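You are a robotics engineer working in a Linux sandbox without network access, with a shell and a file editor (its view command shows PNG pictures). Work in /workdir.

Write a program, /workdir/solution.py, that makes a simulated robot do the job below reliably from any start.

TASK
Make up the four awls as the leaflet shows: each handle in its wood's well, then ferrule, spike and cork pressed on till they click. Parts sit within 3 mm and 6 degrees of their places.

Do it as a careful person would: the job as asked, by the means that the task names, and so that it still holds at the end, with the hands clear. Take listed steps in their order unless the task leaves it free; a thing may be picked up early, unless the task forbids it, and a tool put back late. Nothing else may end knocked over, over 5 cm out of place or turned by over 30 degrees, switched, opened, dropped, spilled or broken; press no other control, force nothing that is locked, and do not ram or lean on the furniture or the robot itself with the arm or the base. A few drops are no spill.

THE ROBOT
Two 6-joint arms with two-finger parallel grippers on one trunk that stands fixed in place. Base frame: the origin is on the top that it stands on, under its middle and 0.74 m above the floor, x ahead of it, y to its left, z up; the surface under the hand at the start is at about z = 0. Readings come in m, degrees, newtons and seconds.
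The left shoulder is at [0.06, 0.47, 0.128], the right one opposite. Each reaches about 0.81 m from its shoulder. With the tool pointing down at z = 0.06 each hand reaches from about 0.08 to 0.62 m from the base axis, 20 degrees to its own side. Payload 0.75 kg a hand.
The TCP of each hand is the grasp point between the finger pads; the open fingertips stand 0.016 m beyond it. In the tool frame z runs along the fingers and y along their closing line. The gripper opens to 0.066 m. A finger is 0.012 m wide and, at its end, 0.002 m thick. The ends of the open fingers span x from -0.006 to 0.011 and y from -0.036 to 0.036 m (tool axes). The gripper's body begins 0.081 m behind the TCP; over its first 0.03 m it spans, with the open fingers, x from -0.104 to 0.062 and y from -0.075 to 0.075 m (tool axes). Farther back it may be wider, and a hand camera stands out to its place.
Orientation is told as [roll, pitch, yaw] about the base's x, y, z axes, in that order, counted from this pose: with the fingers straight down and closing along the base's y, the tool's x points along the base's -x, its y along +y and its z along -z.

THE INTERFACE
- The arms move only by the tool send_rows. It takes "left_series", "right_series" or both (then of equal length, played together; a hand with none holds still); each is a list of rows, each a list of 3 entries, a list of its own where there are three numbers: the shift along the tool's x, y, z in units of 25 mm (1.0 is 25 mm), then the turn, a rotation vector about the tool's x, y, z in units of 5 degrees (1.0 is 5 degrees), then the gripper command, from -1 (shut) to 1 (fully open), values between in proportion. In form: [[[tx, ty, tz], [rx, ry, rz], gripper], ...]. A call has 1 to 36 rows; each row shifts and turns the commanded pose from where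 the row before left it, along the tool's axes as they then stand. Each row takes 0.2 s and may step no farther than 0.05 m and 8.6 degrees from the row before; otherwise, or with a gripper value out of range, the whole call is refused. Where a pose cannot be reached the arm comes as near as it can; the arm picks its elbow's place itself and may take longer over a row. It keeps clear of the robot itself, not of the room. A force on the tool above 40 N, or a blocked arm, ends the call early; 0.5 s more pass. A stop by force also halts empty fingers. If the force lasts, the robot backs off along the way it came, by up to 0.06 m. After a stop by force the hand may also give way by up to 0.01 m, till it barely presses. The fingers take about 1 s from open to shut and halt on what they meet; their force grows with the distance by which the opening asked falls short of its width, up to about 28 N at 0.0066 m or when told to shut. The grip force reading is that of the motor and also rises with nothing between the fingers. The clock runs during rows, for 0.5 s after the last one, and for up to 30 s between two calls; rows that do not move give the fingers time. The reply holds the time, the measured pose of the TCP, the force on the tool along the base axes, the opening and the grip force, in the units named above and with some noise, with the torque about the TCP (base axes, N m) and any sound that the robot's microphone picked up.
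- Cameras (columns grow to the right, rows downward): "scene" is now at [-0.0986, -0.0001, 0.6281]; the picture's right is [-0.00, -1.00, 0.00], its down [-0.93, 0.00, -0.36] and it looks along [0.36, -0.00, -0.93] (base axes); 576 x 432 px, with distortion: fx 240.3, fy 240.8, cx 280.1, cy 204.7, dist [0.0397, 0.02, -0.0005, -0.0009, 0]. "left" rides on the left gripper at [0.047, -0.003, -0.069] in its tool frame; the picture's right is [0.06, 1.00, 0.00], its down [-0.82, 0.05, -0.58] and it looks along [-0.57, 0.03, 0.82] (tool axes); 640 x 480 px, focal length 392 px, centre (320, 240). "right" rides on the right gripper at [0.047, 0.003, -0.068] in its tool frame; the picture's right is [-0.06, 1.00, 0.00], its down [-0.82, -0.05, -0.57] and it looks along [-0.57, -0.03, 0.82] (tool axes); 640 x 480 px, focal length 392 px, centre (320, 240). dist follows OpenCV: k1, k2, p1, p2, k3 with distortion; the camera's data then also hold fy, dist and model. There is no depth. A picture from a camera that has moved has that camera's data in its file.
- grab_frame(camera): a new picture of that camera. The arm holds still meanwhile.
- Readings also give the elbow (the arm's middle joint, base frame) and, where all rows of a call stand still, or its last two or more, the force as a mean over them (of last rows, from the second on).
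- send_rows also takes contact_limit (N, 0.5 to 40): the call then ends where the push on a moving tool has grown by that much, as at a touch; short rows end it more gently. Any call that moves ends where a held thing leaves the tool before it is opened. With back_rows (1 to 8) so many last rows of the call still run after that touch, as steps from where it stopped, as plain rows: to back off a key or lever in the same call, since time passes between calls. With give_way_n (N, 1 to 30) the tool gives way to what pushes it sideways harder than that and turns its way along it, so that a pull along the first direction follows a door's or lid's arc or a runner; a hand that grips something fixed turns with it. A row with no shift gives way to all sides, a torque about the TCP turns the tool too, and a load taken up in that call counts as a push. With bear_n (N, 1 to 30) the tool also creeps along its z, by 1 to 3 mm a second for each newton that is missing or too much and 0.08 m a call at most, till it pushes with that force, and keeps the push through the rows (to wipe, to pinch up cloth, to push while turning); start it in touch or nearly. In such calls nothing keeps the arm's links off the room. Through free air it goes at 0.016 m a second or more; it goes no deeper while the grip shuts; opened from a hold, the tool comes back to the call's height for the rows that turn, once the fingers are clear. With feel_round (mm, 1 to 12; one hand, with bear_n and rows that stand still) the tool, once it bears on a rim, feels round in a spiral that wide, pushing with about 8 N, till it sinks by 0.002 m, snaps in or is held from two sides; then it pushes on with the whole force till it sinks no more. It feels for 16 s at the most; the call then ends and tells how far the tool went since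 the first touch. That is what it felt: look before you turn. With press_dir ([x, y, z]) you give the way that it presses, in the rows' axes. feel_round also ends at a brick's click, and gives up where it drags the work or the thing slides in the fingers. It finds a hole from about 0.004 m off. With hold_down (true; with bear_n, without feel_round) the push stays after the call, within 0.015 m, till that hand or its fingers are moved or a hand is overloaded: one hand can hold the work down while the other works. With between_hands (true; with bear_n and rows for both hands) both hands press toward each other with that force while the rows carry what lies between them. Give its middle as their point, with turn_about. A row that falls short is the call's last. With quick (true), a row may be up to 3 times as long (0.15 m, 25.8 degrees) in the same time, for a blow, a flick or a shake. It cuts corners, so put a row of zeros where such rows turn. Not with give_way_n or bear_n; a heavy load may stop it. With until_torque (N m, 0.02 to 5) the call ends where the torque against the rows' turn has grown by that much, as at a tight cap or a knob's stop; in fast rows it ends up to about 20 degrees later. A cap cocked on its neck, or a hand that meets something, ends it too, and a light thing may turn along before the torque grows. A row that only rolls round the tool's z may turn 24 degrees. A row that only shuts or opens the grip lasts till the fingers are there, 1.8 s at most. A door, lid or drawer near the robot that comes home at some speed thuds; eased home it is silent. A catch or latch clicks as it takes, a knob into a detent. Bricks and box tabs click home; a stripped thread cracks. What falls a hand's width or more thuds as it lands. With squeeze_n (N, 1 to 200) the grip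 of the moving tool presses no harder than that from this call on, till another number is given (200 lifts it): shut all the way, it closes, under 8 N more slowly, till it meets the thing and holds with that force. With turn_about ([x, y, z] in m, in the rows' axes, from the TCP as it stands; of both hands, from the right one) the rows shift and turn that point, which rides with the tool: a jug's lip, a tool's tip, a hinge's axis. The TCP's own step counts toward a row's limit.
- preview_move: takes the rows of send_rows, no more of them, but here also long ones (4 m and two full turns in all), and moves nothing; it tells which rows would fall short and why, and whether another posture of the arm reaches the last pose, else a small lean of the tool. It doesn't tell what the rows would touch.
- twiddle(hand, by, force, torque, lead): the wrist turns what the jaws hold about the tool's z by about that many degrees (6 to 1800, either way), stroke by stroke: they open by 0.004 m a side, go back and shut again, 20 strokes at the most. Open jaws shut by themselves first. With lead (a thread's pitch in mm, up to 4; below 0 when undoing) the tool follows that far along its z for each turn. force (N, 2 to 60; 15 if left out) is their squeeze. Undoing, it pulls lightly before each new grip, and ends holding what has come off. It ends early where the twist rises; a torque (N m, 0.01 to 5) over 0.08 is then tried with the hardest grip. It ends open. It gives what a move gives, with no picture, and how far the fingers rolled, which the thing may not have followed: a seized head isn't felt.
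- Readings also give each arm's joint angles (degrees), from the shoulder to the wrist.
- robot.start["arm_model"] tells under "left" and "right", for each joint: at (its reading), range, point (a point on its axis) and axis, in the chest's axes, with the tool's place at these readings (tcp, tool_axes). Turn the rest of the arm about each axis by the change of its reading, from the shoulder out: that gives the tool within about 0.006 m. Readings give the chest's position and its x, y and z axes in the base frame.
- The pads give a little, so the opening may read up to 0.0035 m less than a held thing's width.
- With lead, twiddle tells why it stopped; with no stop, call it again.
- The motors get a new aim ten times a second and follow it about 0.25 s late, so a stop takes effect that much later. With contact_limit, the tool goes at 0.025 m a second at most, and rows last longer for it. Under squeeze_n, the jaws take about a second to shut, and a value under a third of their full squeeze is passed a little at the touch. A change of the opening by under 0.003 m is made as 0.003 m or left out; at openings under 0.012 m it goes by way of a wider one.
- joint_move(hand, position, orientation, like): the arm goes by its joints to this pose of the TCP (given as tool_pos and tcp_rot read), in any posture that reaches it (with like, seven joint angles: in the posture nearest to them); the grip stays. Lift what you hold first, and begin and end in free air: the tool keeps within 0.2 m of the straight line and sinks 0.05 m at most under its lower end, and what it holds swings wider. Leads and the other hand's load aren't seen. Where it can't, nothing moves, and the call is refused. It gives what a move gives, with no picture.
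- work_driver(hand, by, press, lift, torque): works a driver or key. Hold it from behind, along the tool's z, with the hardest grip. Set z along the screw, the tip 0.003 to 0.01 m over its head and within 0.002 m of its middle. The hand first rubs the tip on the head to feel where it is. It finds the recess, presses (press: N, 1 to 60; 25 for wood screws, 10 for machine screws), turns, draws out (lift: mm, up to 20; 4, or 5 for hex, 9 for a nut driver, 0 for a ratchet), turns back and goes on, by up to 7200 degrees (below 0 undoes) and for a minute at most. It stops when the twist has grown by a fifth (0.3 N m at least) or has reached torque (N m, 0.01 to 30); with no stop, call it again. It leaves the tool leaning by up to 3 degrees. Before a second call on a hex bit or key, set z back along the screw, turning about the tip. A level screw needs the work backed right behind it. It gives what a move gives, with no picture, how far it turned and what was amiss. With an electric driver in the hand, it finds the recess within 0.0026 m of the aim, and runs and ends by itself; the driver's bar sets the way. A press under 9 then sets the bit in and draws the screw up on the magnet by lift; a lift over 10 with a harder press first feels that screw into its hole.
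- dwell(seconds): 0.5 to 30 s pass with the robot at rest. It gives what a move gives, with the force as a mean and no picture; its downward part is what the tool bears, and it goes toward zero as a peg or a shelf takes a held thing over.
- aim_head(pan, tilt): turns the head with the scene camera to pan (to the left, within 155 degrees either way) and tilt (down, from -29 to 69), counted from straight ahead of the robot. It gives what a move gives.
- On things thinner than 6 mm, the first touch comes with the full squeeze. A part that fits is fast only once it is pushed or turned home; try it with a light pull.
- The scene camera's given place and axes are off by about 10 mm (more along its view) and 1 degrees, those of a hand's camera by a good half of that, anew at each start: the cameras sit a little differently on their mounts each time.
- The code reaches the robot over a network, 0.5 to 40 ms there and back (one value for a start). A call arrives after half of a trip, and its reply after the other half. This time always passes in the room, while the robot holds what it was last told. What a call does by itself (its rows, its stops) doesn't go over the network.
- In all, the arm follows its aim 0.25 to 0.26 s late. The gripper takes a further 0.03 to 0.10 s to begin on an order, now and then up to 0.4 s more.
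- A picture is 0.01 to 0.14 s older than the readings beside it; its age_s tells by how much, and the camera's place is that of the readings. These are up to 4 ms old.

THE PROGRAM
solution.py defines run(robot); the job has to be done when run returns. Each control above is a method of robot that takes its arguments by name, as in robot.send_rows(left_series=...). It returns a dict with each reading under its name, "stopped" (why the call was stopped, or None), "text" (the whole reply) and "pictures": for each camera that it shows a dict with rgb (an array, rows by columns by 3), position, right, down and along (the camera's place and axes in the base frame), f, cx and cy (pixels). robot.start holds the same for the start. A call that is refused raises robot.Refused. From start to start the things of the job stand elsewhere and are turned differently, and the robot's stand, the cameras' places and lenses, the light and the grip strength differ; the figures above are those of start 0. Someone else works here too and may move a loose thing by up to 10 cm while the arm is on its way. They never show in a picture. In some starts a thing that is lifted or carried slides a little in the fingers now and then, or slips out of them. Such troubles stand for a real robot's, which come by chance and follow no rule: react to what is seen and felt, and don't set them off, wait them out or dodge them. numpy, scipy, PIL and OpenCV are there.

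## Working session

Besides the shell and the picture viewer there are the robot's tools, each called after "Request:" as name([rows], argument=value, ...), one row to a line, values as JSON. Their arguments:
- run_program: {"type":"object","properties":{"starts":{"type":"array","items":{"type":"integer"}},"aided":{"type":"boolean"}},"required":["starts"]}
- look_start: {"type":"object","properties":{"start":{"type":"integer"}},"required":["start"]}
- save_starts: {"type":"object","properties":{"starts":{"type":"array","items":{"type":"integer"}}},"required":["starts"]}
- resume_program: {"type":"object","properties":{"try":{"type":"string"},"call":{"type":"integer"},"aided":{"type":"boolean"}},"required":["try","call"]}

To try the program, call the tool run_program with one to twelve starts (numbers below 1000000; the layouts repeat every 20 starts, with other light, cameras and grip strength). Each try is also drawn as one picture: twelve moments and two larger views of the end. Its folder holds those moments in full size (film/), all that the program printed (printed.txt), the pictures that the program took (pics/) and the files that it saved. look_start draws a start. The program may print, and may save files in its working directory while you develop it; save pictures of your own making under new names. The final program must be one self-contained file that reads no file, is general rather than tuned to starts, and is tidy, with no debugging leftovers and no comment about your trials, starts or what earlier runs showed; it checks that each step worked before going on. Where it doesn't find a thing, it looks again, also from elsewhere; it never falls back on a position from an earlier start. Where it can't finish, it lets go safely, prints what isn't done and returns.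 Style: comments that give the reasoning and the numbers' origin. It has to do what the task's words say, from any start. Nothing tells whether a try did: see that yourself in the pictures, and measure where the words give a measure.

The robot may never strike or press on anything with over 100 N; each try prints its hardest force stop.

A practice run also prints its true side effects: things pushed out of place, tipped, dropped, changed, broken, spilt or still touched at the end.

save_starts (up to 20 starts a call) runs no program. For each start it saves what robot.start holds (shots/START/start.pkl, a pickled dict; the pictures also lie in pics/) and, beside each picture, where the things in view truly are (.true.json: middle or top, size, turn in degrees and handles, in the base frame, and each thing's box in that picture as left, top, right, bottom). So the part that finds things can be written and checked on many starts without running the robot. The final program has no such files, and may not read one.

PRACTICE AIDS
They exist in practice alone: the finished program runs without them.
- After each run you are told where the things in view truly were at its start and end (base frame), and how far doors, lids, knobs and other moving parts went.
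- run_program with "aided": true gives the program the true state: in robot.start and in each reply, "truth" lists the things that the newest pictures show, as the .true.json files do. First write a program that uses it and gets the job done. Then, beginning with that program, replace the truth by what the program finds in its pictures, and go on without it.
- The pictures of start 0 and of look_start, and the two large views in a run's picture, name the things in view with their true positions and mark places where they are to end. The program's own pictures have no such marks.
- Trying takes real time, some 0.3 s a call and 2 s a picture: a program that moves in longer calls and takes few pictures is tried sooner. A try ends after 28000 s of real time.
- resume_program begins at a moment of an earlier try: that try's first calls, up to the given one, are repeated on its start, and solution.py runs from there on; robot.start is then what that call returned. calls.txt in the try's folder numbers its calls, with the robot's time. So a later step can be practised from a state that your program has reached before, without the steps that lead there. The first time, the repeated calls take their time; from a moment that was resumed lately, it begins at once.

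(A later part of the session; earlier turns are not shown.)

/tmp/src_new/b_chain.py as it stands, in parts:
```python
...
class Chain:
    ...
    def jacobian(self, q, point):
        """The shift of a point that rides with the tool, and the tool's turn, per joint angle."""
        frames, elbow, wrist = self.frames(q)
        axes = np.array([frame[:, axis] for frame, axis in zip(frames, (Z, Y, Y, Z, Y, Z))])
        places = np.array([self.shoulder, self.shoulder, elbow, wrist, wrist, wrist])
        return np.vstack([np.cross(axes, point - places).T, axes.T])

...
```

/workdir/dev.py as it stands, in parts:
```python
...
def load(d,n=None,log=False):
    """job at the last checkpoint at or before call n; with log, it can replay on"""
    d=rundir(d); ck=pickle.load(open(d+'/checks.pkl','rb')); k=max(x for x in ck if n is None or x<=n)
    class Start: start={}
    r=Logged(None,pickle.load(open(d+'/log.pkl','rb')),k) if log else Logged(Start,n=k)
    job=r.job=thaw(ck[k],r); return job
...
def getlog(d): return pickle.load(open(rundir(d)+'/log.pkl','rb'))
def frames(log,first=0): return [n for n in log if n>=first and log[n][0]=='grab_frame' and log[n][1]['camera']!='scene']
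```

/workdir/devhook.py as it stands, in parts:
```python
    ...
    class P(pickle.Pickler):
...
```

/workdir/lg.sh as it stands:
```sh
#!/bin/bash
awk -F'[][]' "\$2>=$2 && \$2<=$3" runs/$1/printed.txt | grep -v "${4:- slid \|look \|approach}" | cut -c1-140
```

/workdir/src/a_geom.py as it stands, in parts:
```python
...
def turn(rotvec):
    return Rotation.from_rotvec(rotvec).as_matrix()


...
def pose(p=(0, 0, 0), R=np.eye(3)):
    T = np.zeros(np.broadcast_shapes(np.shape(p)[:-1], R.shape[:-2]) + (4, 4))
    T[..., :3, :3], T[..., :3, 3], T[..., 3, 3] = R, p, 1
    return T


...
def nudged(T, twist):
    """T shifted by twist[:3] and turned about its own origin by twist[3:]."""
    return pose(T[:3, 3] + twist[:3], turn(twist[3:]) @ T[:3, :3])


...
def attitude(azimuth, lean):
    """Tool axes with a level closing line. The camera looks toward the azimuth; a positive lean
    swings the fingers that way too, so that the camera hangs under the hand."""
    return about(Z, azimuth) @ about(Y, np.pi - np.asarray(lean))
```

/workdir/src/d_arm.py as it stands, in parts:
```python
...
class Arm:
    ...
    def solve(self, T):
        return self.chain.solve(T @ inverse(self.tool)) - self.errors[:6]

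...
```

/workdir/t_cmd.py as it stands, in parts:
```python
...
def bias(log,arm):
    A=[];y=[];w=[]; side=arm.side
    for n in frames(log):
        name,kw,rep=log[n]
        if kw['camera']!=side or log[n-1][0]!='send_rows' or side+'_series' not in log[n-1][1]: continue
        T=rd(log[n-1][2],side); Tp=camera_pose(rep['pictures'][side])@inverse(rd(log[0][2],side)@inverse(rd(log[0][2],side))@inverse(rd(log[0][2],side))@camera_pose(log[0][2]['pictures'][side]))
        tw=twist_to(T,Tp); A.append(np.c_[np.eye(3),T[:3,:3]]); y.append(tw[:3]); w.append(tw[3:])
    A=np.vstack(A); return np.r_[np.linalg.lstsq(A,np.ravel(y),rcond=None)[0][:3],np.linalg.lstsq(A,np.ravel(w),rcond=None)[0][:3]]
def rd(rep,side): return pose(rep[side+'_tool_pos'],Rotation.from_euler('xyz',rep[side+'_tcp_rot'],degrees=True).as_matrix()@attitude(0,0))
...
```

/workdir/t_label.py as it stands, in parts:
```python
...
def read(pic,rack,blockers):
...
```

```bash
cd /workdir && cat > t_band.py <<'EOF'
from t_cmd import *
from scipy.optimize import least_squares
def table2(run,s):
    log=getlog(run); arm=load(run,200).bench.arms[s]; side=arm.side; b=bias(log,arm); rows=[]; C=None; prev=None
    for n in sorted(log):
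        name,kw,rep=log[n]
        if name=='joint_move' and kw['hand']==side:
            C=nudged(pose(kw['position'],Rotation.from_euler('xyz',kw['orientation'],degrees=True).as_matrix()@attitude(0,0)),b); prev=arm.chain.solve(nudged(rd(rep,side),b))
        elif name=='send_rows' and side+'_series' in kw and C is not None:
            Cs=[]
            for t,r,g in kw[side+'_series']: C=C@pose(np.array(t)*0.025,turn(np.array(r)*5*DEG)); Cs.append(C)
            if rep['stopped']: C=None; continue
            q=arm.chain.solve(nudged(rd(rep,side),b)); qc=arm.chain.solve(np.array(Cs))
            frames_,elbow,wrist=arm.chain.frames(q)
            lev=np.array([arm.chain.jacobian(q,p)[2]*(np.arange(6)<k) for p,k in ((elbow,2),(wrist,3),(wrist+0.1*frames_[5][:,2],6))])
            side_lev=arm.chain.jacobian(q,wrist+0.1*frames_[5][:,0])[2]-arm.chain.jacobian(q,wrist)[2]
            rows.append(dict(n=n,q=q,qc=qc,prev=prev,lev=lev,side_lev=side_lev,J=arm.chain.jacobian(q,rd(rep,side)[:3,3]),run=run,s=s,grip=g,f=rep[side+'_force']))
            prev=q
    return rows
if __name__=='__main__':
    rows=[r for run in sys.argv[1:] for s in (0,1) for r in table2(run,s)]
    pickle.dump(rows,open('band.pkl','wb')); print(len(rows))
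EOF
timeout 500 python t_band.py 035_start3 035_start8 035_start10 035_start16
cat > t_band2.py <<'EOF'
import pickle,numpy as np,sys
from scipy.optimize import least_squares
np.set_printoptions(precision=3,suppress=True,linewidth=170)
DEG=np.pi/180
rows=pickle.load(open('band.pkl','rb'))
rows=[r for r in rows if 6<len(r['qc'])<=24 and np.abs(r['q']-r['prev']).max()<15*DEG]
print(len(rows))
N=24
QC=np.array([np.vstack([r['qc'],np.repeat(r['qc'][-1:],N-len(r['qc']),0)]) for r in rows]); Q=np.array([r['q'] for r in rows]); P=np.array([r['prev'] for r in rows]); L=np.array([r['lev'] for r in rows]); SL=np.array([r['side_lev'] for r in rows])
K=np.array([43,265,227,78,37,10.4]); W=np.array([10.5,4.3,3.2]); ST=np.radians([0.095,0.58,0.42,0.064,0.106,0.2]); SH=np.array([0,0.405,0,0.2,0.2,0])
def play(sag,half):
    q=P.copy()
    for k in range(N): q=np.clip(q,QC[:,k]-sag-half,QC[:,k]-sag+half)
    return q
sag0=np.einsum('i,nij->nj',W,L)/K
res=(Q-play(sag0,ST+SH*abs(sag0)))/DEG
dirn=np.sign(Q-P)*(np.abs(Q-P)>0.3*DEG)
keys=sorted({(r['run'],r['s']) for r in rows})
for key in keys:
    m=np.array([(r['run'],r['s'])==key for r in rows])
    print(key,m.sum())
    for d in (1,-1,0): print('  ',d,np.array([np.median(res[m&(dirn[:,j]==d),j]) for j in range(6)]),'mad',np.array([np.median(np.abs(res[m&(dirn[:,j]==d),j]-np.median(res[m&(dirn[:,j]==d),j]))) for j in range(6)]))
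EOF
python t_band2.py
```

```text
2138
942
('035_start10', 0) 106
   1 [-0.015  0.169 -0.141  0.106 -0.021  0.071] mad [0.057 0.084 0.079 0.059 0.094 0.123]
   -1 [-0.015  0.314 -0.344 -0.113  0.083 -0.086] mad [0.038 0.102 0.102 0.069 0.064 0.099]
   0 [-0.016  0.011 -0.131 -0.002 -0.079  0.045] mad [0.038 0.039 0.038 0.064 0.119 0.107]
('035_start10', 1) 101
   1 [-0.071 -0.015 -0.307 -0.058  0.129 -0.122] mad [0.04  0.252 0.279 0.101 0.18  0.05 ]
   -1 [ 0.044  0.304 -0.634 -0.067  0.033 -0.137] mad [0.096 0.091 0.223 0.131 0.11  0.067]
   0 [ 0.005  0.049 -0.125 -0.052 -0.071  0.071] mad [0.024 0.079 0.05  0.065 0.073 0.089]
('035_start16', 0) 145
   1 [-0.067  0.148 -0.1    0.095 -0.082  0.1  ] mad [0.079 0.075 0.09  0.058 0.101 0.106]
   -1 [ 0.019  0.347 -0.222  0.007  0.026 -0.126] mad [0.061 0.117 0.11  0.106 0.077 0.109]
   0 [-0.012  0.186  0.015  0.021 -0.021  0.038] mad [0.031 0.078 0.044 0.063 0.059 0.086]
('035_start16', 1) 103
   1 [ 0.011  0.097  0.041 -0.001 -0.081 -0.006] mad [0.06  0.126 0.243 0.115 0.18  0.088]
   -1 [ 0.028  0.317 -0.213 -0.155 -0.037 -0.069] mad [0.09  0.13  0.205 0.088 0.228 0.139]
   0 [ 0.001  0.012 -0.018 -0.054  0.069  0.076] mad [0.022 0.147 0.079 0.064 0.144 0.092]
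('035_start3', 0) 126
   1 [-0.047  0.173 -0.232 -0.091  0.031  0.028] mad [0.024 0.095 0.083 0.26  0.133 0.142]
   -1 [-0.03   0.257 -0.338 -0.033  0.074 -0.086] mad [0.124 0.132 0.174 0.12  0.115 0.097]
   0 [-0.017 -0.036 -0.149  0.024 -0.008  0.08 ] mad [0.027 0.105 0.082 0.051 0.113 0.078]
('035_start3', 1) 117
   1 [-0.014  0.031 -0.026  0.007 -0.009  0.072] mad [0.055 0.109 0.084 0.152 0.157 0.236]
   -1 [-0.022  0.309 -0.351 -0.012 -0.067 -0.089] mad [0.046 0.084 0.186 0.246 0.141 0.126]
   0 [-0.011  0.039 -0.127 -0.016 -0.177  0.092] mad [0.02  0.05  0.103 0.062 0.093 0.102]
('035_start8', 0) 178
   1 [-0.049  0.128 -0.209  0.099  0.059 -0.027] mad [0.057 0.083 0.101 0.096 0.093 0.148]
   -1 [-0.004  0.287 -0.369 -0.037  0.061 -0.064] mad [0.045 0.112 0.15  0.11  0.117 0.095]
   0 [ 0.021  0.007 -0.165  0.022  0.059  0.024] mad [0.027 0.042 0.052 0.056 0.098 0.094]
('035_start8', 1) 66
   1 [ 0.024  0.131 -0.159 -0.021 -0.096  0.034] mad [0.053 0.087 0.202 0.091 0.109 0.133]
   -1 [ 0.094  0.358 -0.36  -0.107  0.021 -0.06 ] mad [0.073 0.107 0.149 0.074 0.13  0.147]
   0 [ 0.028 -0.002 -0.08  -0.045 -0.084  0.058] mad [0.032 0.109 0.064 0.067 0.134 0.125]
```

```bash
cd /workdir && cat > t_band3.py <<'EOF'
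import pickle,numpy as np,sys
from scipy.optimize import least_squares
np.set_printoptions(precision=3,suppress=True,linewidth=170)
DEG=np.pi/180
rows=pickle.load(open('band.pkl','rb'))
rows=[r for r in rows if 3<=len(r['qc'])<=24 and np.abs(r['q']-r['prev']).max()<25*DEG and len(r['qc'])!=4]
print(len(rows))
N=24
n=np.array([len(r['qc']) for r in rows])
QC=np.array([np.vstack([r['qc'],np.repeat(r['qc'][-1:],N-len(r['qc']),0)]) for r in rows])/DEG; Q=np.array([r['q'] for r in rows])/DEG; P=np.array([r['prev'] for r in rows])/DEG; L=np.array([r['lev'] for r in rows]); SL=np.array([r['side_lev'] for r in rows])
J=np.array([r['J'] for r in rows]); rad=np.array([np.linalg.solve(r['J'],[np.cos(r['q'][0])*1e-3,np.sin(r['q'][0])*1e-3,0,0,0,0]) for r in rows])/DEG
upv=np.array([np.linalg.solve(r['J'],[0,0,1e-3,0,0,0]) for r in rows])/DEG
K=np.array([43,265,227,78,37,10.4]); W=np.array([10.5,4.3,3.2]); ST=np.array([0.095,0.58,0.42,0.064,0.106,0.2]); SH=np.array([0,0.405,0,0.2,0.2,0])
sag0=np.einsum('i,nij->nj',W,L)/K/DEG
print('sag0 mean',sag0.mean(0),'sd',sag0.std(0))
def play(sag,half,creep=0,off=0):
    q=P.copy()
    for k in range(N+2):
        c=QC[:,min(k,N-1)]+off-sag
        q1=np.clip(q,c-half,c+half); q1=q1+creep*(c-q1)
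        q=np.where((k<n+2)[:,None],q1,q)
    return q
def model(x,flags):
    scale,st,sh,const,creep,cart=x[:6],x[6:12],x[12:18],x[18:24],x[24:30],x[30:32]
    sag=sag0*scale+const*('c' in flags)
    return play(sag,np.abs(st)+sh*abs(sag0),creep*('r' in flags),(rad*cart[0]+upv*cart[1])*('x' in flags))
x0=np.r_[np.ones(6),ST,SH,np.zeros(6),np.zeros(6)+0.005,0,0]
def show(name,res):
    e=np.einsum('nij,nj->ni',J[:,:3],res*DEG)*1e3
    print(name,'med abs',np.median(np.abs(res),0),'tip mm',np.median(np.linalg.norm(e,axis=1)).round(2),np.median(np.linalg.norm(e[:,:2],axis=1)).round(2))
show('now',Q-model(x0,''))
for flags in ('','c','x','r','cr','xr','cxr'):
    s=least_squares(lambda x:np.r_[(Q-model(x,flags)).ravel(),0.05*(x-x0)],x0,loss='cauchy',f_scale=0.12,diff_step=None,x_scale=0.1,max_nfev=40)
    show(flags,Q-model(s.x,flags)); x=s.x; print('  cost',s.cost.round(1),'scale',x[:6],'st',x[6:12],'\n   sh',x[12:18],'const',x[18:24],'\n   creep',x[24:30],'cart',x[30:])
EOF
timeout 550 python t_band3.py
```

```text
1448
sag0 mean [ 0.    -1.034 -0.539  0.001 -0.039 -0.   ] sd [0.    0.374 0.063 0.053 0.122 0.   ]
now med abs [0.031 0.143 0.171 0.074 0.12  0.109] tip mm 1.47 0.9
 med abs [0.031 0.091 0.121 0.072 0.107 0.108] tip mm 1.16 0.64
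  cost 43.6 scale [1.    1.19  0.554 1.49  0.364 1.   ] st [0.098 0.538 0.534 0.052 0.157 0.194] 
   sh [ 0.     0.552 -0.375  0.648 -0.052  0.   ] const [0. 0. 0. 0. 0. 0.] 
   creep [0.005 0.005 0.005 0.005 0.005 0.005] cart [0. 0.]
c med abs [0.031 0.073 0.12  0.072 0.107 0.108] tip mm 1.05 0.63
  cost 42.4 scale [1.    0.9   0.239 1.491 0.329 1.   ] st [0.097 0.604 0.522 0.052 0.156 0.175] 
   sh [ 0.     0.476 -0.345  0.636 -0.046 -0.   ] const [ 0.008 -0.314 -0.167  0.003 -0.018  0.019] 
   creep [0.005 0.005 0.005 0.005 0.005 0.005] cart [0. 0.]
x med abs [0.031 0.082 0.118 0.071 0.11  0.108] tip mm 1.1 0.64
  cost 43.1 scale [1.    1.093 0.799 1.544 0.215 1.   ] st [0.098 0.533 0.453 0.053 0.155 0.194] 
   sh [ 0.     0.554 -0.185  0.648 -0.033  0.   ] const [ 0. -0.  0. -0. -0. -0.] 
   creep [0.005 0.005 0.005 0.005 0.005 0.005] cart [ 0.474 -0.149]
r med abs [0.031 0.088 0.104 0.07  0.105 0.106] tip mm 1.08 0.58
  cost 41.9 scale [1.    1.19  0.634 1.46  0.374 1.   ] st [0.143 0.56  0.402 0.103 0.326 0.24 ] 
   sh [-0.     0.571  0.172  0.945 -0.318  0.   ] const [-0.  0. -0.  0. -0. -0.] 
   creep [0.059 0.01  0.081 0.114 0.138 0.071] cart [0. 0.]
cr med abs [0.031 0.072 0.105 0.07  0.107 0.105] tip mm 0.97 0.57
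  cost 40.7 scale [1.    0.9   0.473 1.461 0.343 1.   ] st [0.145 0.625 0.44  0.098 0.328 0.226] 
   sh [ 0.     0.496  0.103  0.927 -0.321 -0.   ] const [ 0.006 -0.315 -0.085  0.006 -0.018  0.012] 
   creep [0.06  0.011 0.081 0.11  0.141 0.073] cart [0. 0.]
xr med abs [0.031 0.081 0.1   0.069 0.107 0.106] tip mm 0.99 0.57
  cost 41.3 scale [1.    1.101 0.849 1.469 0.225 1.   ] st [0.143 0.548 0.396 0.1   0.319 0.239] 
   sh [-0.     0.58   0.176  0.995 -0.311 -0.   ] const [ 0.  0. -0. -0. -0. -0.] 
   creep [0.059 0.01  0.076 0.109 0.133 0.071] cart [ 0.444 -0.139]
cxr med abs [0.031 0.071 0.101 0.07  0.105 0.105] tip mm 0.96 0.57
  cost 40.5 scale [1.    0.863 0.786 1.384 0.255 1.   ] st [0.145 0.621 0.386 0.096 0.326 0.223] 
   sh [ 0.     0.496  0.209  0.94  -0.327 -0.   ] const [ 0.006 -0.305 -0.008  0.006  0.021  0.013] 
   creep [0.06  0.011 0.081 0.107 0.139 0.074] cart [0.244 0.112]
```

```bash
cd /workdir && ./lg.sh 035_start8 424 470; echo; ./lg.sh 035_start10 478 520
```

```text
[424] costs [1.8 1.9 2.5 2.0 6.5 6.7 5.7 6.5 3.5 3.4 1.9 2.6 3.4 3.3 2.1 3.1] 224
[424] costs [3.4 5.0 5.5 3.8] 1
[424] plan spike [ 385.1 -153.7   54.6] left 3.39 40 to [318.3 185.3]
[428] base 0.95 part 0.92 [ 0.0 60.0  6.0] [-0.0  0.1]
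[428] see spike 0.92
[430] base 0.93 part 0.94 [-0.0 60.0  5.9] [0.0 0.2]
[430] see spike 0.94
[431] trim [-2.0  2.1 -2.5]
[432] trim [-0.4  2.1  0.3]
[434] grip spike 3.60
[437] held 0.93 [ 0.2 -0.3  0.1 -0.1 -0.1 -0.0]
[437] stop True [318.3 185.3  66.1] [ 0.0 -0.0  1.0] 1.34 q [-61.5   4.5 117.5  47.4  34.9 -68.4]
[440] base None [  0.0  96.0 -22.2] [0.0 0.0]
[440] held 0.92 [ 0.3 -0.1 -0.1 -0.0 -0.1  0.0]
[442] base 0.73 [  2.0  95.4 -24.4] [0.2 0.0]
[442] held 0.91 [ 0.1  0.0  0.2  0.0 -0.1 -0.0]
[442] line up [ 0.9  2.4 -3.0] axis [-0.1 -0.0]
[444] base 0.95 [  2.3  96.1 -23.9] [-0.0  0.1]
[444] held 0.89 [ 0.1  0.0  0.0  0.0 -0.1  0.0]
[444] line up [-2.3  2.3 -2.0] axis [-0.5  0.4]
[446] base 0.82 [  2.1  96.2 -23.8] [-0.2  0.1]
[446] held 0.91 [ 0.0  0.0  0.2  0.0 -0.1 -0.0]
[447] trimmed [ 0.9 -0.9  2.8]
[448] dipped 0 0.00 [ 2.9 -3.7  2.2] [-3.7, 2.8, 7.6]
[449] held 0.92 [-0.5  0.4 -0.6  0.4  0.3 -0.0]
[449] dipped seen [ 2.5 -3.1  1.5]
[451] base 0.91 [  2.2  96.5 -23.7] [-0.3  0.2]
[451] held 0.89 [-0.6  0.3 -0.5  0.2  0.3 -0.0]
[451] line up [-3.3  4.0  2.7] axis [ 0.6 -0.5]
[453] base 0.87 [  2.4  96.4 -23.5] [-0.5  0.2]
[453] held 0.92 [-0.6  0.3 -0.6  0.2  0.3 -0.0]
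[453] line up [-1.7  1.7  1.6] axis [0.1 0.0]
[454] trimmed [ 0.5 -0.8  2.4]
[455] dipped 0 -0.74 [-0.1 -0.5 -8.4] [-0.4, 0.8, -1.8]
[456] held 0.86 [ 0.1  0.1 -0.3  0.1  0.0 -0.0]
[456] dipped seen [-0.3 -0.4 -8.3]
[457] lowered [ 1.3 -2.3  4.0] [0.5, -0.2, 0.6]
[458] lowered [ 3.5 -3.5  3.1] [-1.9, 1.9, 3.1]
[459] lowered [ 5.4 -4.2  2.9] [-3.5, 2.8, 3.5]
[460] lowered [ 7.1 -4.7  3.0] [-5.0, 4.7, 5.2]
[463] press plan left 0.30 0.00
[463] press plan right 2.41 50.00
[466] base 0.77 part 0.85 [ 0.2  0.1 56.0] [ 0.1 -0.3]
[466] see spike 0.85
[468] base 0.79 part 0.84 [ 0.4  0.1 56.0] [ 0.3 -0.7]
[468] see spike 0.84
[469] trim [-1.3  1.4  0.9]
[470] trim [-1.0  1.1 -1.3]

[480] base 0.90 [ -0.2  95.8 -22.3] [-0.0 -0.1]
[480] held 0.82 [-0.2 -0.0 -0.3  0.1  0.2  0.0]
[482] base 0.93 [ -0.2  95.7 -22.3] [-0.0 -0.1]
[482] held 0.82 [-0.1 -0.1 -0.3  0.0  0.1  0.0]
[482] line up [-1.0  2.4  0.9] axis [0.0 0.1]
[483] trimmed [ 1.4 -1.9  5.2]
[484] dipped 0 0.00 [ 2.5 -3.3  0.8] [-1.1, 1.4, 7.5]
[485] held 0.87 [-0.8  0.7 -1.0  0.7  0.3  0.0]
[485] dipped seen [ 1.9 -2.6  0.0]
[487] base 0.91 [ -0.4  96.2 -22.5] [-0.1 -0.1]
[487] held 0.86 [-0.7  0.4 -1.0  0.4  0.4  0.0]
[487] line up [-2.6  5.9  2.0] axis [ 0.4 -0.6]
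[489] base 0.89 [ -0.2  96.4 -22.4] [-0.1 -0.1]
[489] held 0.78 [-0.9  0.5 -1.0  0.5  0.4  0.0]
[489] line up [-0.5  2.7  2.0] axis [ 0.2 -0.0]
[491] base 0.90 [ -0.2  96.3 -22.3] [-0.0 -0.1]
[491] held 0.82 [-0.8  0.5 -1.1  0.5  0.4  0.0]
[492] trimmed [ 0.3 -1.6  3.0]
[493] dipped 0 -0.00 [ 2.6 -4.1  0.8] [-1.2, 0.8, 6.9]
[494] held 0.83 [-0.9  0.6 -1.1  0.6  0.4  0.0]
[494] dipped seen [ 2.5 -3.8  0.8]
[496] base 0.90 [ -0.2  96.2 -22.4] [ 0.0 -0.1]
[496] held 0.84 [-0.8  0.4 -0.9  0.4  0.4  0.0]
[496] line up [-3.1  5.6  2.6] axis [-0.0  0.0]
[498] base 0.91 [ -0.5  96.2 -22.4] [ 0.0 -0.2]
[498] held 0.81 [-0.9  0.5 -1.1  0.5  0.4  0.0]
[498] line up [-0.4  1.8  2.9] axis [ 0.3 -0.2]
[500] base 0.94 [ -0.2  96.1 -22.3] [ 0.0 -0.2]
[500] held 0.81 [-0.8  0.3 -1.2  0.4  0.5  0.0]
[501] trimmed [-0.2 -2.1  3.5]
[502] dipped 1.50 -0.42 [ 1.9 -3.2  0.5] [-2.1, 2.9, 5.8]
[503] held 0.87 [-0.9  0.6 -1.1  0.6  0.4  0.0]
[503] dipped seen [ 2.8 -3.4  0.8]
[505] base 0.89 [ -0.4  96.1 -22.4] [ 0.0 -0.2]
[505] held 0.84 [-0.9  0.4 -1.0  0.5  0.4  0.0]
[505] line up [-3.8  5.7  1.5] axis [-0.2  0.1]
[507] base 0.94 [ -0.5  96.3 -22.4] [ 0.0 -0.2]
[507] held 0.81 [-0.8  0.3 -1.1  0.4  0.4  0.0]
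[507] line up [-1.2  2.4  1.6] axis [-0.0  0.2]
[509] base 0.90 [ -0.4  96.4 -22.3] [ 0.0 -0.2]
[509] held 0.86 [-0.9  0.5 -1.2  0.5  0.5  0.0]
[510] trimmed [ 0.2 -2.0  2.4]
[511] dipped -1.50 -0.41 [ 0.3 -1.2 -7.3] [0.1, 0.6, -1.2]
[512] held 0.77 [ 0.1 -0.1 -0.4  0.2 -0.0  0.0]
[512] dipped seen [-0.2 -0.8 -6.6]
[513] lowered [ 1.1 -2.4  6.6] [-0.2, 2.2, -0.2]
[514] lowered [ 3.0 -4.2  3.0] [-0.3, 1.3, 4.6]
[515] lowered [ 4.4 -5.3  3.4] [-1.1, 2.9, 3.6]
[516] lowered [ 5.6 -5.6  3.2] [-1.4, 2.7, 4.7]
[519] press plan left 0.23 0.00
[519] press plan right 2.47 50.00
```

```bash
cd /workdir && cat src/c_vision.py | sed -n 1,215p
```

```text
# ---------------------------------------------------------------- shapes

def segment(a, b, count, lo=0.05, hi=0.95):
    """Points along a line, and its direction at each."""
    a, b = np.array(a, float), np.array(b, float)
    return a + np.linspace(lo, hi, count)[:, None] * (b - a), np.tile(unit(b - a), (count, 1))


def circle(centre, radius, count):
    a = (np.arange(count) + 0.5) * 2 * np.pi / count
    return centre + radius * np.c_[np.cos(a), np.sin(a), 0 * a], np.c_[-np.sin(a), np.cos(a), 0 * a]


class Convex:
    """A convex solid that can hide things and be run into."""

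    def __init__(self, corners):
        self.corners = np.asarray(corners, float)
        self.planes = np.unique(ConvexHull(corners).equations.round(7), axis=0)

    def distance(self, points):
        """Exact before a face, too small off an edge, and so on the safe side."""
        return (self.planes[:, :3] @ points.reshape(-1, 3).T + self.planes[:, 3:]).max(0).reshape(points.shape[:-1])

    def hides(self, eye, points):
        start = self.planes[:, :3] @ eye + self.planes[:, 3]
        rate = (points - eye) @ self.planes[:, :3].T
        t = -start / np.where(np.abs(rate) < 1e-12, 1e-12, rate)
        enter = np.where(rate < 0, t, 0).max(1)
        return np.maximum(enter, 0) < np.minimum(np.where(rate >= 0, t, 1).min(1), 0.995)


class Turned:
    """A part that is round about its z. The profile lists (radius, z) in mm from the middle of
    the foot outward, up and back in; a third entry marks a sharp edge that shows as a line."""

    def __init__(self, profile, trust):
        self.profile, self.trust = np.array([p[:2] for p in profile]) * MM, trust
        self.sharp = [i for i, p in enumerate(profile) if len(p) > 2]
        self.radius, self.height = self.profile.max(0)
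        step = np.roll(self.profile, -1, 0) - self.profile
        self.normals = unit(np.c_[step[:, 1], -step[:, 0]])
        # Edge points lie closer on a thin part's ends, and wider apart along a long flank, so that both have a say.
        self.spacing = np.clip(self.radius / 8, 0.4 * MM, 1.3 * MM)
        at, normal = [], []
        for i, side in enumerate(length(step)):
            if self.normals[i, 0] > 0.05:
                count = max(1, round(side / max(self.spacing, self.height / self.radius * 0.08 * MM)))
                at += [self.profile[i] + step[i] * (k + 0.5) / count for k in range(count)]
                normal += [self.normals[i]] * count
        self.flank, self.flank_normals = np.array(at), np.array(normal)
        rings = np.array([circle([0, 0, z], r, 14)[0] for r, z in self.profile])
        self.pieces = [np.vstack(rings[i:i + 2]) for i in np.flatnonzero(self.normals[:, 0] > 0.05)]
        # The section as a picture, 0.1 mm a cell, for testing lines of sight.
        self.section = np.zeros((int(self.height * 1e4) + 4, int(self.radius * 1e4) + 4), np.uint8)
        cv2.fillPoly(self.section, [np.round(self.profile * 1e4 + [0, 1]).astype(np.int32)], 1)
        self.section = cv2.erode(self.section, np.ones((3, 3), np.uint8))

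    def outline(self, eye):
        """Edge points as seen from the eye: places, normals of their planes of sight (outward),
        and the colour step expected across them (none: anything may lie behind)."""
        reach, bearing = np.hypot(eye[0], eye[1]), np.arctan2(eye[1], eye[0])
        (r, z), (nr, nz) = self.flank.T, self.flank_normals.T
        cos = (r - nz * (eye[2] - z) / nr) / reach
        points, normals, plain = [], [], []
        for side in (1, -1):
            a = bearing + side * np.arccos(np.clip(cos, -1, 1))
            points.append(np.c_[r * np.cos(a), r * np.sin(a), z][np.abs(cos) < 1])
            normals.append(np.c_[nr * np.cos(a), nr * np.sin(a), nz][np.abs(cos) < 1])
            plain += [True] * len(points[-1])
        for i, (r, z) in enumerate(self.profile):
            if r < 0.5 * MM:
                continue
            ring, along = circle([0, 0, z], r, max(12, int(2 * np.pi * r / self.spacing)))
            faces = [np.c_[ring[:, :2] / r * n[0], np.full(len(ring), n[1])] for n in self.normals[[i - 1, i]]]
            seen = [((eye - ring) * n).sum(1) > 0 for n in faces]
            keep = seen[0] | seen[1] if i in self.sharp else seen[0] ^ seen[1]
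            normal = unit(np.cross(ring - eye, along))
            normal *= np.sign((normal * (faces[0] + faces[1])).sum(1))[:, None]
            points.append(ring[keep])
            normals.append(normal[keep])
            plain += [i not in self.sharp] * keep.sum()
        points, normals = np.vstack(points), np.vstack(normals)
        # A rounded edge does not show against the same part behind it.
        keep = ~self.hides(eye, eye + (points + 0.15 * MM * normals - eye) * np.where(plain, 1.5, 1)[:, None])
        return points[keep], normals[keep], np.zeros((keep.sum(), 3))

    def hides(self, eye, points):
        ray = points - eye
        flat = (ray[:, :2] ** 2).sum(1) + 1e-12
        nearest = -(ray[:, :2] @ eye[:2]) / flat
        half = np.sqrt(np.maximum(self.radius ** 2 - eye[:2] @ eye[:2] + nearest ** 2 * flat, 0) / flat)
        ends = np.sort((np.array([0, self.height]) - eye[2]) / (ray[:, 2:] + 1e-12), axis=1)
        lo = np.maximum(np.maximum(nearest - half, ends[:, 0]), 0)
        hi = np.minimum(np.minimum(nearest + half, ends[:, 1]), 0.996)
        near = np.flatnonzero(hi > lo)
        t = lo[near, None] + (hi - lo)[near, None] * np.linspace(0, 1, 40)
        x = eye + t[..., None] * ray[near, None]
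        row = np.clip(np.round(x[..., 2] * 1e4 + 1).astype(int), 0, self.section.shape[0] - 1)
        col = np.clip(np.round(np.hypot(x[..., 0], x[..., 1]) * 1e4).astype(int), 0, self.section.shape[1] - 1)
        hidden = np.zeros(len(points), bool)
        hidden[near] = self.section[row, col].any(1)
        return hidden


class Compound:
    """A shape made of convex solids."""

    def __init__(self, solids):
        self.solids, self.pieces = solids, [solid.corners for solid in solids]

    def hides(self, eye, points):
        return np.any([solid.hides(eye, points) for solid in self.solids], axis=0)


class Edged(Compound):
    """A shape with fixed edges. Each runs so that, seen from outside, the colour step given with
    it (red, green, blue) is met on crossing it from left to right."""

    trust = 50

    def __init__(self, edges, solids):
        super().__init__(solids)
        self.points, self.along = (np.vstack([e[0][k] for e in edges]) for k in (0, 1))
        self.steps = np.vstack([np.tile(unit(np.array(e[1], float)), (len(e[0][0]), 1)) for e in edges])

    def outline(self, eye):
        return self.points, unit(np.cross(self.points - eye, self.along)), self.steps


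def box_corners(lo, hi):
    return np.array([[x, y, z] for x in (lo[0], hi[0]) for y in (lo[1], hi[1]) for z in (lo[2], hi[2])])


def rectangle(lo, hi, z, spacing):
    corners = [(lo[0], lo[1], z), (hi[0], lo[1], z), (hi[0], hi[1], z), (lo[0], hi[1], z)]
    return [segment(a, b, max(3, int(np.linalg.norm(np.subtract(a, b)) / spacing)), 0.08, 0.92)
            for a, b in zip(corners, corners[1:] + corners[:1])]


# The rack, measured in pictures. Its origin is on its top, in the middle of the row of wells; x
# points away from the labels.
RACK_HEIGHT = 0.0322
RACK_LO, RACK_HI = np.array([-0.046, -0.1446]), np.array([0.0295, 0.1446])
WELLS = np.array([[0, y, 0] for y in (0.096, 0.032, -0.032, -0.096)])
LABEL_AT, LABEL_HALF = np.array([-0.034, 0]), np.array([0.00653, 0.02903])


def rack_shape():
    edges = [(side, (-1, -0.3, 0)) for side in rectangle(RACK_LO, RACK_HI, 0, 0.005)[:3]]
    for well in WELLS:
        middle = well[:2] + LABEL_AT
        edges += [(side, (0, -0.3, -1)) for side in rectangle(middle - LABEL_HALF, middle + LABEL_HALF, 0.0002, 0.003)]
        edges.append((circle(well, 0.01875, 32), (1, 1, 0.5)))
    return Edged(edges, [Convex(box_corners([*RACK_LO, -RACK_HEIGHT], [*RACK_HI, -0.0005]))])


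def finger_shape(opening):
    """Both fingers in the tool's frame. The corners (mm, y from the pad) were triangulated in the
    hand cameras' pictures: the fingers meet at their tips and spread behind them."""
    near, far, outer = (9.0, 0.04, 16.1), (-0.9, -0.11, 15.8), (9.0, 1.57, 16.1)
    far_back, outer_back = (-18.1, 4.74, -31.0), (15.8, 16.5, -18.0)
    tip = [near, far, outer, (-0.9, 1.6, 15.8), (-25, 6.7, -50), (-25, 28, -50), (22.2, 6.7, -50), (22.2, 30.5, -50)]
    root = box_corners((-27, 8, -81), (24, 45, -42))
    edges, solids = [], []
    for side in (1, -1):
        def place(p):
            return ((np.array(p) + [-1.0, 0, 0.4]) * MM + [0, opening / 2, 0]) * [1, side, 1]
        for a, b, count, lo, hi in ((near, far, 10, 0.1, 0.9), (far, far_back, 30, 0.03, 1), (outer_back, outer, 30, 0, 0.97)):
            points, along = segment(place(a), place(b), count, lo, hi)
            edges.append(((points, along * side), (1, 1, 1)))
        solids += [Convex(place(tip)), Convex(place(root))]
    return Edged(edges, solids)


RACK = rack_shape()

# The loose block that the spikes stand in, and the leaflet's folded card, measured like the rack.
# The block's origin is under its middle; the leaflet's is in the middle of its front foot.
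BLOCK_HALF, BLOCK_HEIGHT = np.array([0.025, 0.08]), 0.028
BLOCK_HOLES = np.array([[0, y, 0.006] for y in (0.06, 0.02, -0.02, -0.06)])
BLOCK = Edged([(side, (-1, -0.3, 0)) for side in rectangle(-BLOCK_HALF, BLOCK_HALF, BLOCK_HEIGHT - 0.0012, 0.003)],
              [Convex(box_corners([*-BLOCK_HALF, 0], [*BLOCK_HALF, BLOCK_HEIGHT - 0.0016]))])
LEAFLET = Edged([(segment(a, b, count), (-1, 0, 0)) for a, b, count in (((0.02, 0.2, 0.062), (0, 0.2, 0.007), 20),
                                                                        ((0, 0.2, 0.007), (0, -0.2, 0.007), 50),
                                                                        ((0, -0.2, 0.007), (0.02, -0.2, 0.062), 20))],
                [Convex([(x, y, z) for x, z in ((-0.006, 0), (0.0965, 0.28), (0.2, 0)) for y in (-0.22, 0.22)])])
# The window behind the leaflet, and the neighbours' leaflets to either side. The origin is under the
# leaflet's front foot, in line with the rack.
WALLS = Compound([Convex(box_corners(*ends)) for ends in (((0.21, -1, -0.1), (0.6, 1, 1)), ((-0.1, 0.7, 0), (0.3, 1, 0.3)),
                                                          ((-0.1, -1, 0), (0.3, -0.7, 0.3)))])

# The parts' profiles were fitted to their outlines in close pictures. Gloss shifts the edges of metal, so those count less.
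HANDLE = Turned([(0, 0), (12.5, 0), (15.7, 1.6), (16.9, 6), (17, 20), (17, 29), (16.4, 34), (12.8, 44), (10, 53),
                 (10.2, 57), (11.4, 62), (11.1, 64), (10.6, 66, "sharp"), (6.25, 66), (6.25, 79), (5.5, 80), (3.5, 80),
                 (2.65, 79, "sharp"), (2.65, 56), (0, 56)], 30)
FERRULE = Turned([(7.1, 0), (8.05, 0), (8.42, 0.3), (8.42, 13.7), (8.05, 14), (7.1, 14), (6.7, 13.5), (6.6, 0.5)], 15)
SPIKE = Turned([(0, 0), (2, 0), (2.46, 0.5), (2.46, 66), (1.9, 78), (0.4, 92), (0, 92)], 10)
CORK = Turned([(0, 15), (2.7, 15), (2.7, 1.2), (3.8, 0, "sharp"), (8.1, 0, "sharp"), (8.7, 1.2), (7.5, 22.8), (6.9, 24, "sharp"),
               (0, 24)], 15)


# ---------------------------------------------------------------- pictures and fitting

class Body:
    """A shape at a pose. With a parent, the pose is in the parent's frame and rides along."""

    def __init__(self, shape, T, parent=None):
        self.shape, self.T, self.parent = shape, T, parent
        self.covariance = None  # of its twist, after the last fit

    @property
    def world(self):
```

```bash
cd /workdir && cat > t_band4.py <<'EOF'
exec(open('t_band3.py').read().split("x0=np.r_")[0])
def show(name,res):
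    e=np.einsum('nij,nj->ni',J[:,:3],res*DEG)*1e3
    print(name,'med abs',np.median(np.abs(res),0),'tip mm',np.median(np.linalg.norm(e,axis=1)).round(2),np.median(np.linalg.norm(e[:,:2],axis=1)).round(2),'p90',np.percentile(np.linalg.norm(e[:,:2],axis=1),80).round(2))
q=Q*DEG
s2,s23=np.sin(q[:,1]),np.sin(q[:,1]+q[:,2]); hz=-L[:,2,4]  # lever of the hand on j5
h4=-L[:,2,3]; hr=-(L[:,2,1]-L[:,1,1])
def mA(x):
    sag=np.zeros_like(Q); half=np.tile(np.abs(x[:6]),(len(Q),1))
    sag[:,1]=-(x[6]+x[7]*s2+x[8]*s23+x[9]*hr); sag[:,2]=-(x[10]+x[11]*s23+x[12]*hr); sag[:,3]=-x[13]*h4; sag[:,4]=-x[14]*hz
    half[:,1]+=x[15]*np.abs(sag[:,1]); half[:,3]+=x[16]*abs(h4); half[:,4]+=x[17]*abs(hz)
    return play(sag,half)
x0=np.r_[.1,.5,.35,.06,.15,.18, .3,1.,.5,0, .3,0,0, 2,2, .4,0,0]
for name,free in (('all',range(18)),('simple',[0,1,2,3,4,5,6,7,8,10,15]),('s+hr',[0,1,2,3,4,5,6,7,8,9,10,15]),('nowristfric',[0,1,2,3,4,5,7,8,9,11,12,13,14,15])):
    free=list(free); base=x0.copy(); base[[k for k in range(18) if k not in free]]=0
    def full(y): x=base.copy(); x[free]=y; return x
    s=least_squares(lambda y:np.r_[(Q-mA(full(y))).ravel(),0.01*(y-x0[free])],x0[free],loss='cauchy',f_scale=0.12,x_scale=0.1,max_nfev=60)
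    res=Q-mA(full(s.x)); show(name,res); print('   ',s.cost.round(1),full(s.x))
    if name=='simple':
        nn=np.array([r['n'] for r in rows]); key=[(r['run'],r['s']) for r in rows]
        i=np.array([k for k in range(1,len(rows)) if key[k]==key[k-1] and nn[k]-nn[k-1]<=3 and np.abs(Q[k]-Q[k-1]).max()<12])
        ok=(np.abs(res[i])<0.5)&(np.abs(res[i-1])<0.5)
        print('    autocorr',np.array([np.corrcoef(res[i,j][ok[:,j]],res[i-1,j][ok[:,j]])[0,1] for j in range(6)]))
        for k in sorted(set(key)): m=np.array([a==k for a in key]); print('    ',k,np.median(res[m],0))
EOF
timeout 550 python t_band4.py
```

```text
1448
sag0 mean [ 0.    -1.034 -0.539  0.001 -0.039 -0.   ] sd [0.    0.374 0.063 0.053 0.122 0.   ]
all med abs [0.031 0.07  0.12  0.072 0.107 0.108] tip mm 1.06 0.64 p90 1.08
    42.5 [ 0.098  0.429  0.344  0.052  0.157  0.194  0.107  1.016  0.68   1.2    0.156  0.145 -0.205  3.504  1.8    0.535  1.526 -0.26 ]
simple med abs [0.031 0.072 0.121 0.076 0.111 0.108] tip mm 1.11 0.66 p90 1.12
    43.5 [0.098 0.438 0.346 0.066 0.154 0.194 0.139 1.036 0.653 0.    0.286 0.    0.    0.    0.    0.528 0.    0.   ]
    autocorr [0.342 0.194 0.271 0.346 0.208 0.099]
     ('035_start10', 0) [-0.017 -0.002 -0.021  0.009  0.04   0.002]
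     ('035_start10', 1) [ 0.003 -0.015 -0.091 -0.029  0.123 -0.   ]
     ('035_start16', 0) [-0.002 -0.005  0.031  0.035 -0.02   0.002]
     ('035_start16', 1) [ 0.002 -0.009  0.045 -0.065 -0.012  0.019]
     ('035_start3', 0) [-0.024 -0.027 -0.047  0.011  0.024 -0.019]
     ('035_start3', 1) [-0.011 -0.014  0.038 -0.024  0.004  0.011]
     ('035_start8', 0) [ 0.007 -0.01  -0.023  0.013  0.059 -0.014]
     ('035_start8', 1) [ 0.027  0.    -0.018 -0.044  0.025  0.019]
s+hr med abs [0.031 0.07  0.121 0.076 0.111 0.108] tip mm 1.11 0.67 p90 1.12
    43.5 [0.098 0.429 0.346 0.066 0.154 0.194 0.108 1.016 0.68  1.2   0.286 0.    0.    0.    0.    0.535 0.    0.   ]
nowristfric med abs [0.031 0.07  0.12  0.073 0.107 0.108] tip mm 1.05 0.65 p90 1.07
    42.6 [ 0.098  0.434  0.34   0.066  0.153  0.194  0.     1.009  0.8    1.204  0.     0.313 -0.1    3.436  1.8    0.531  0.     0.   ]
```

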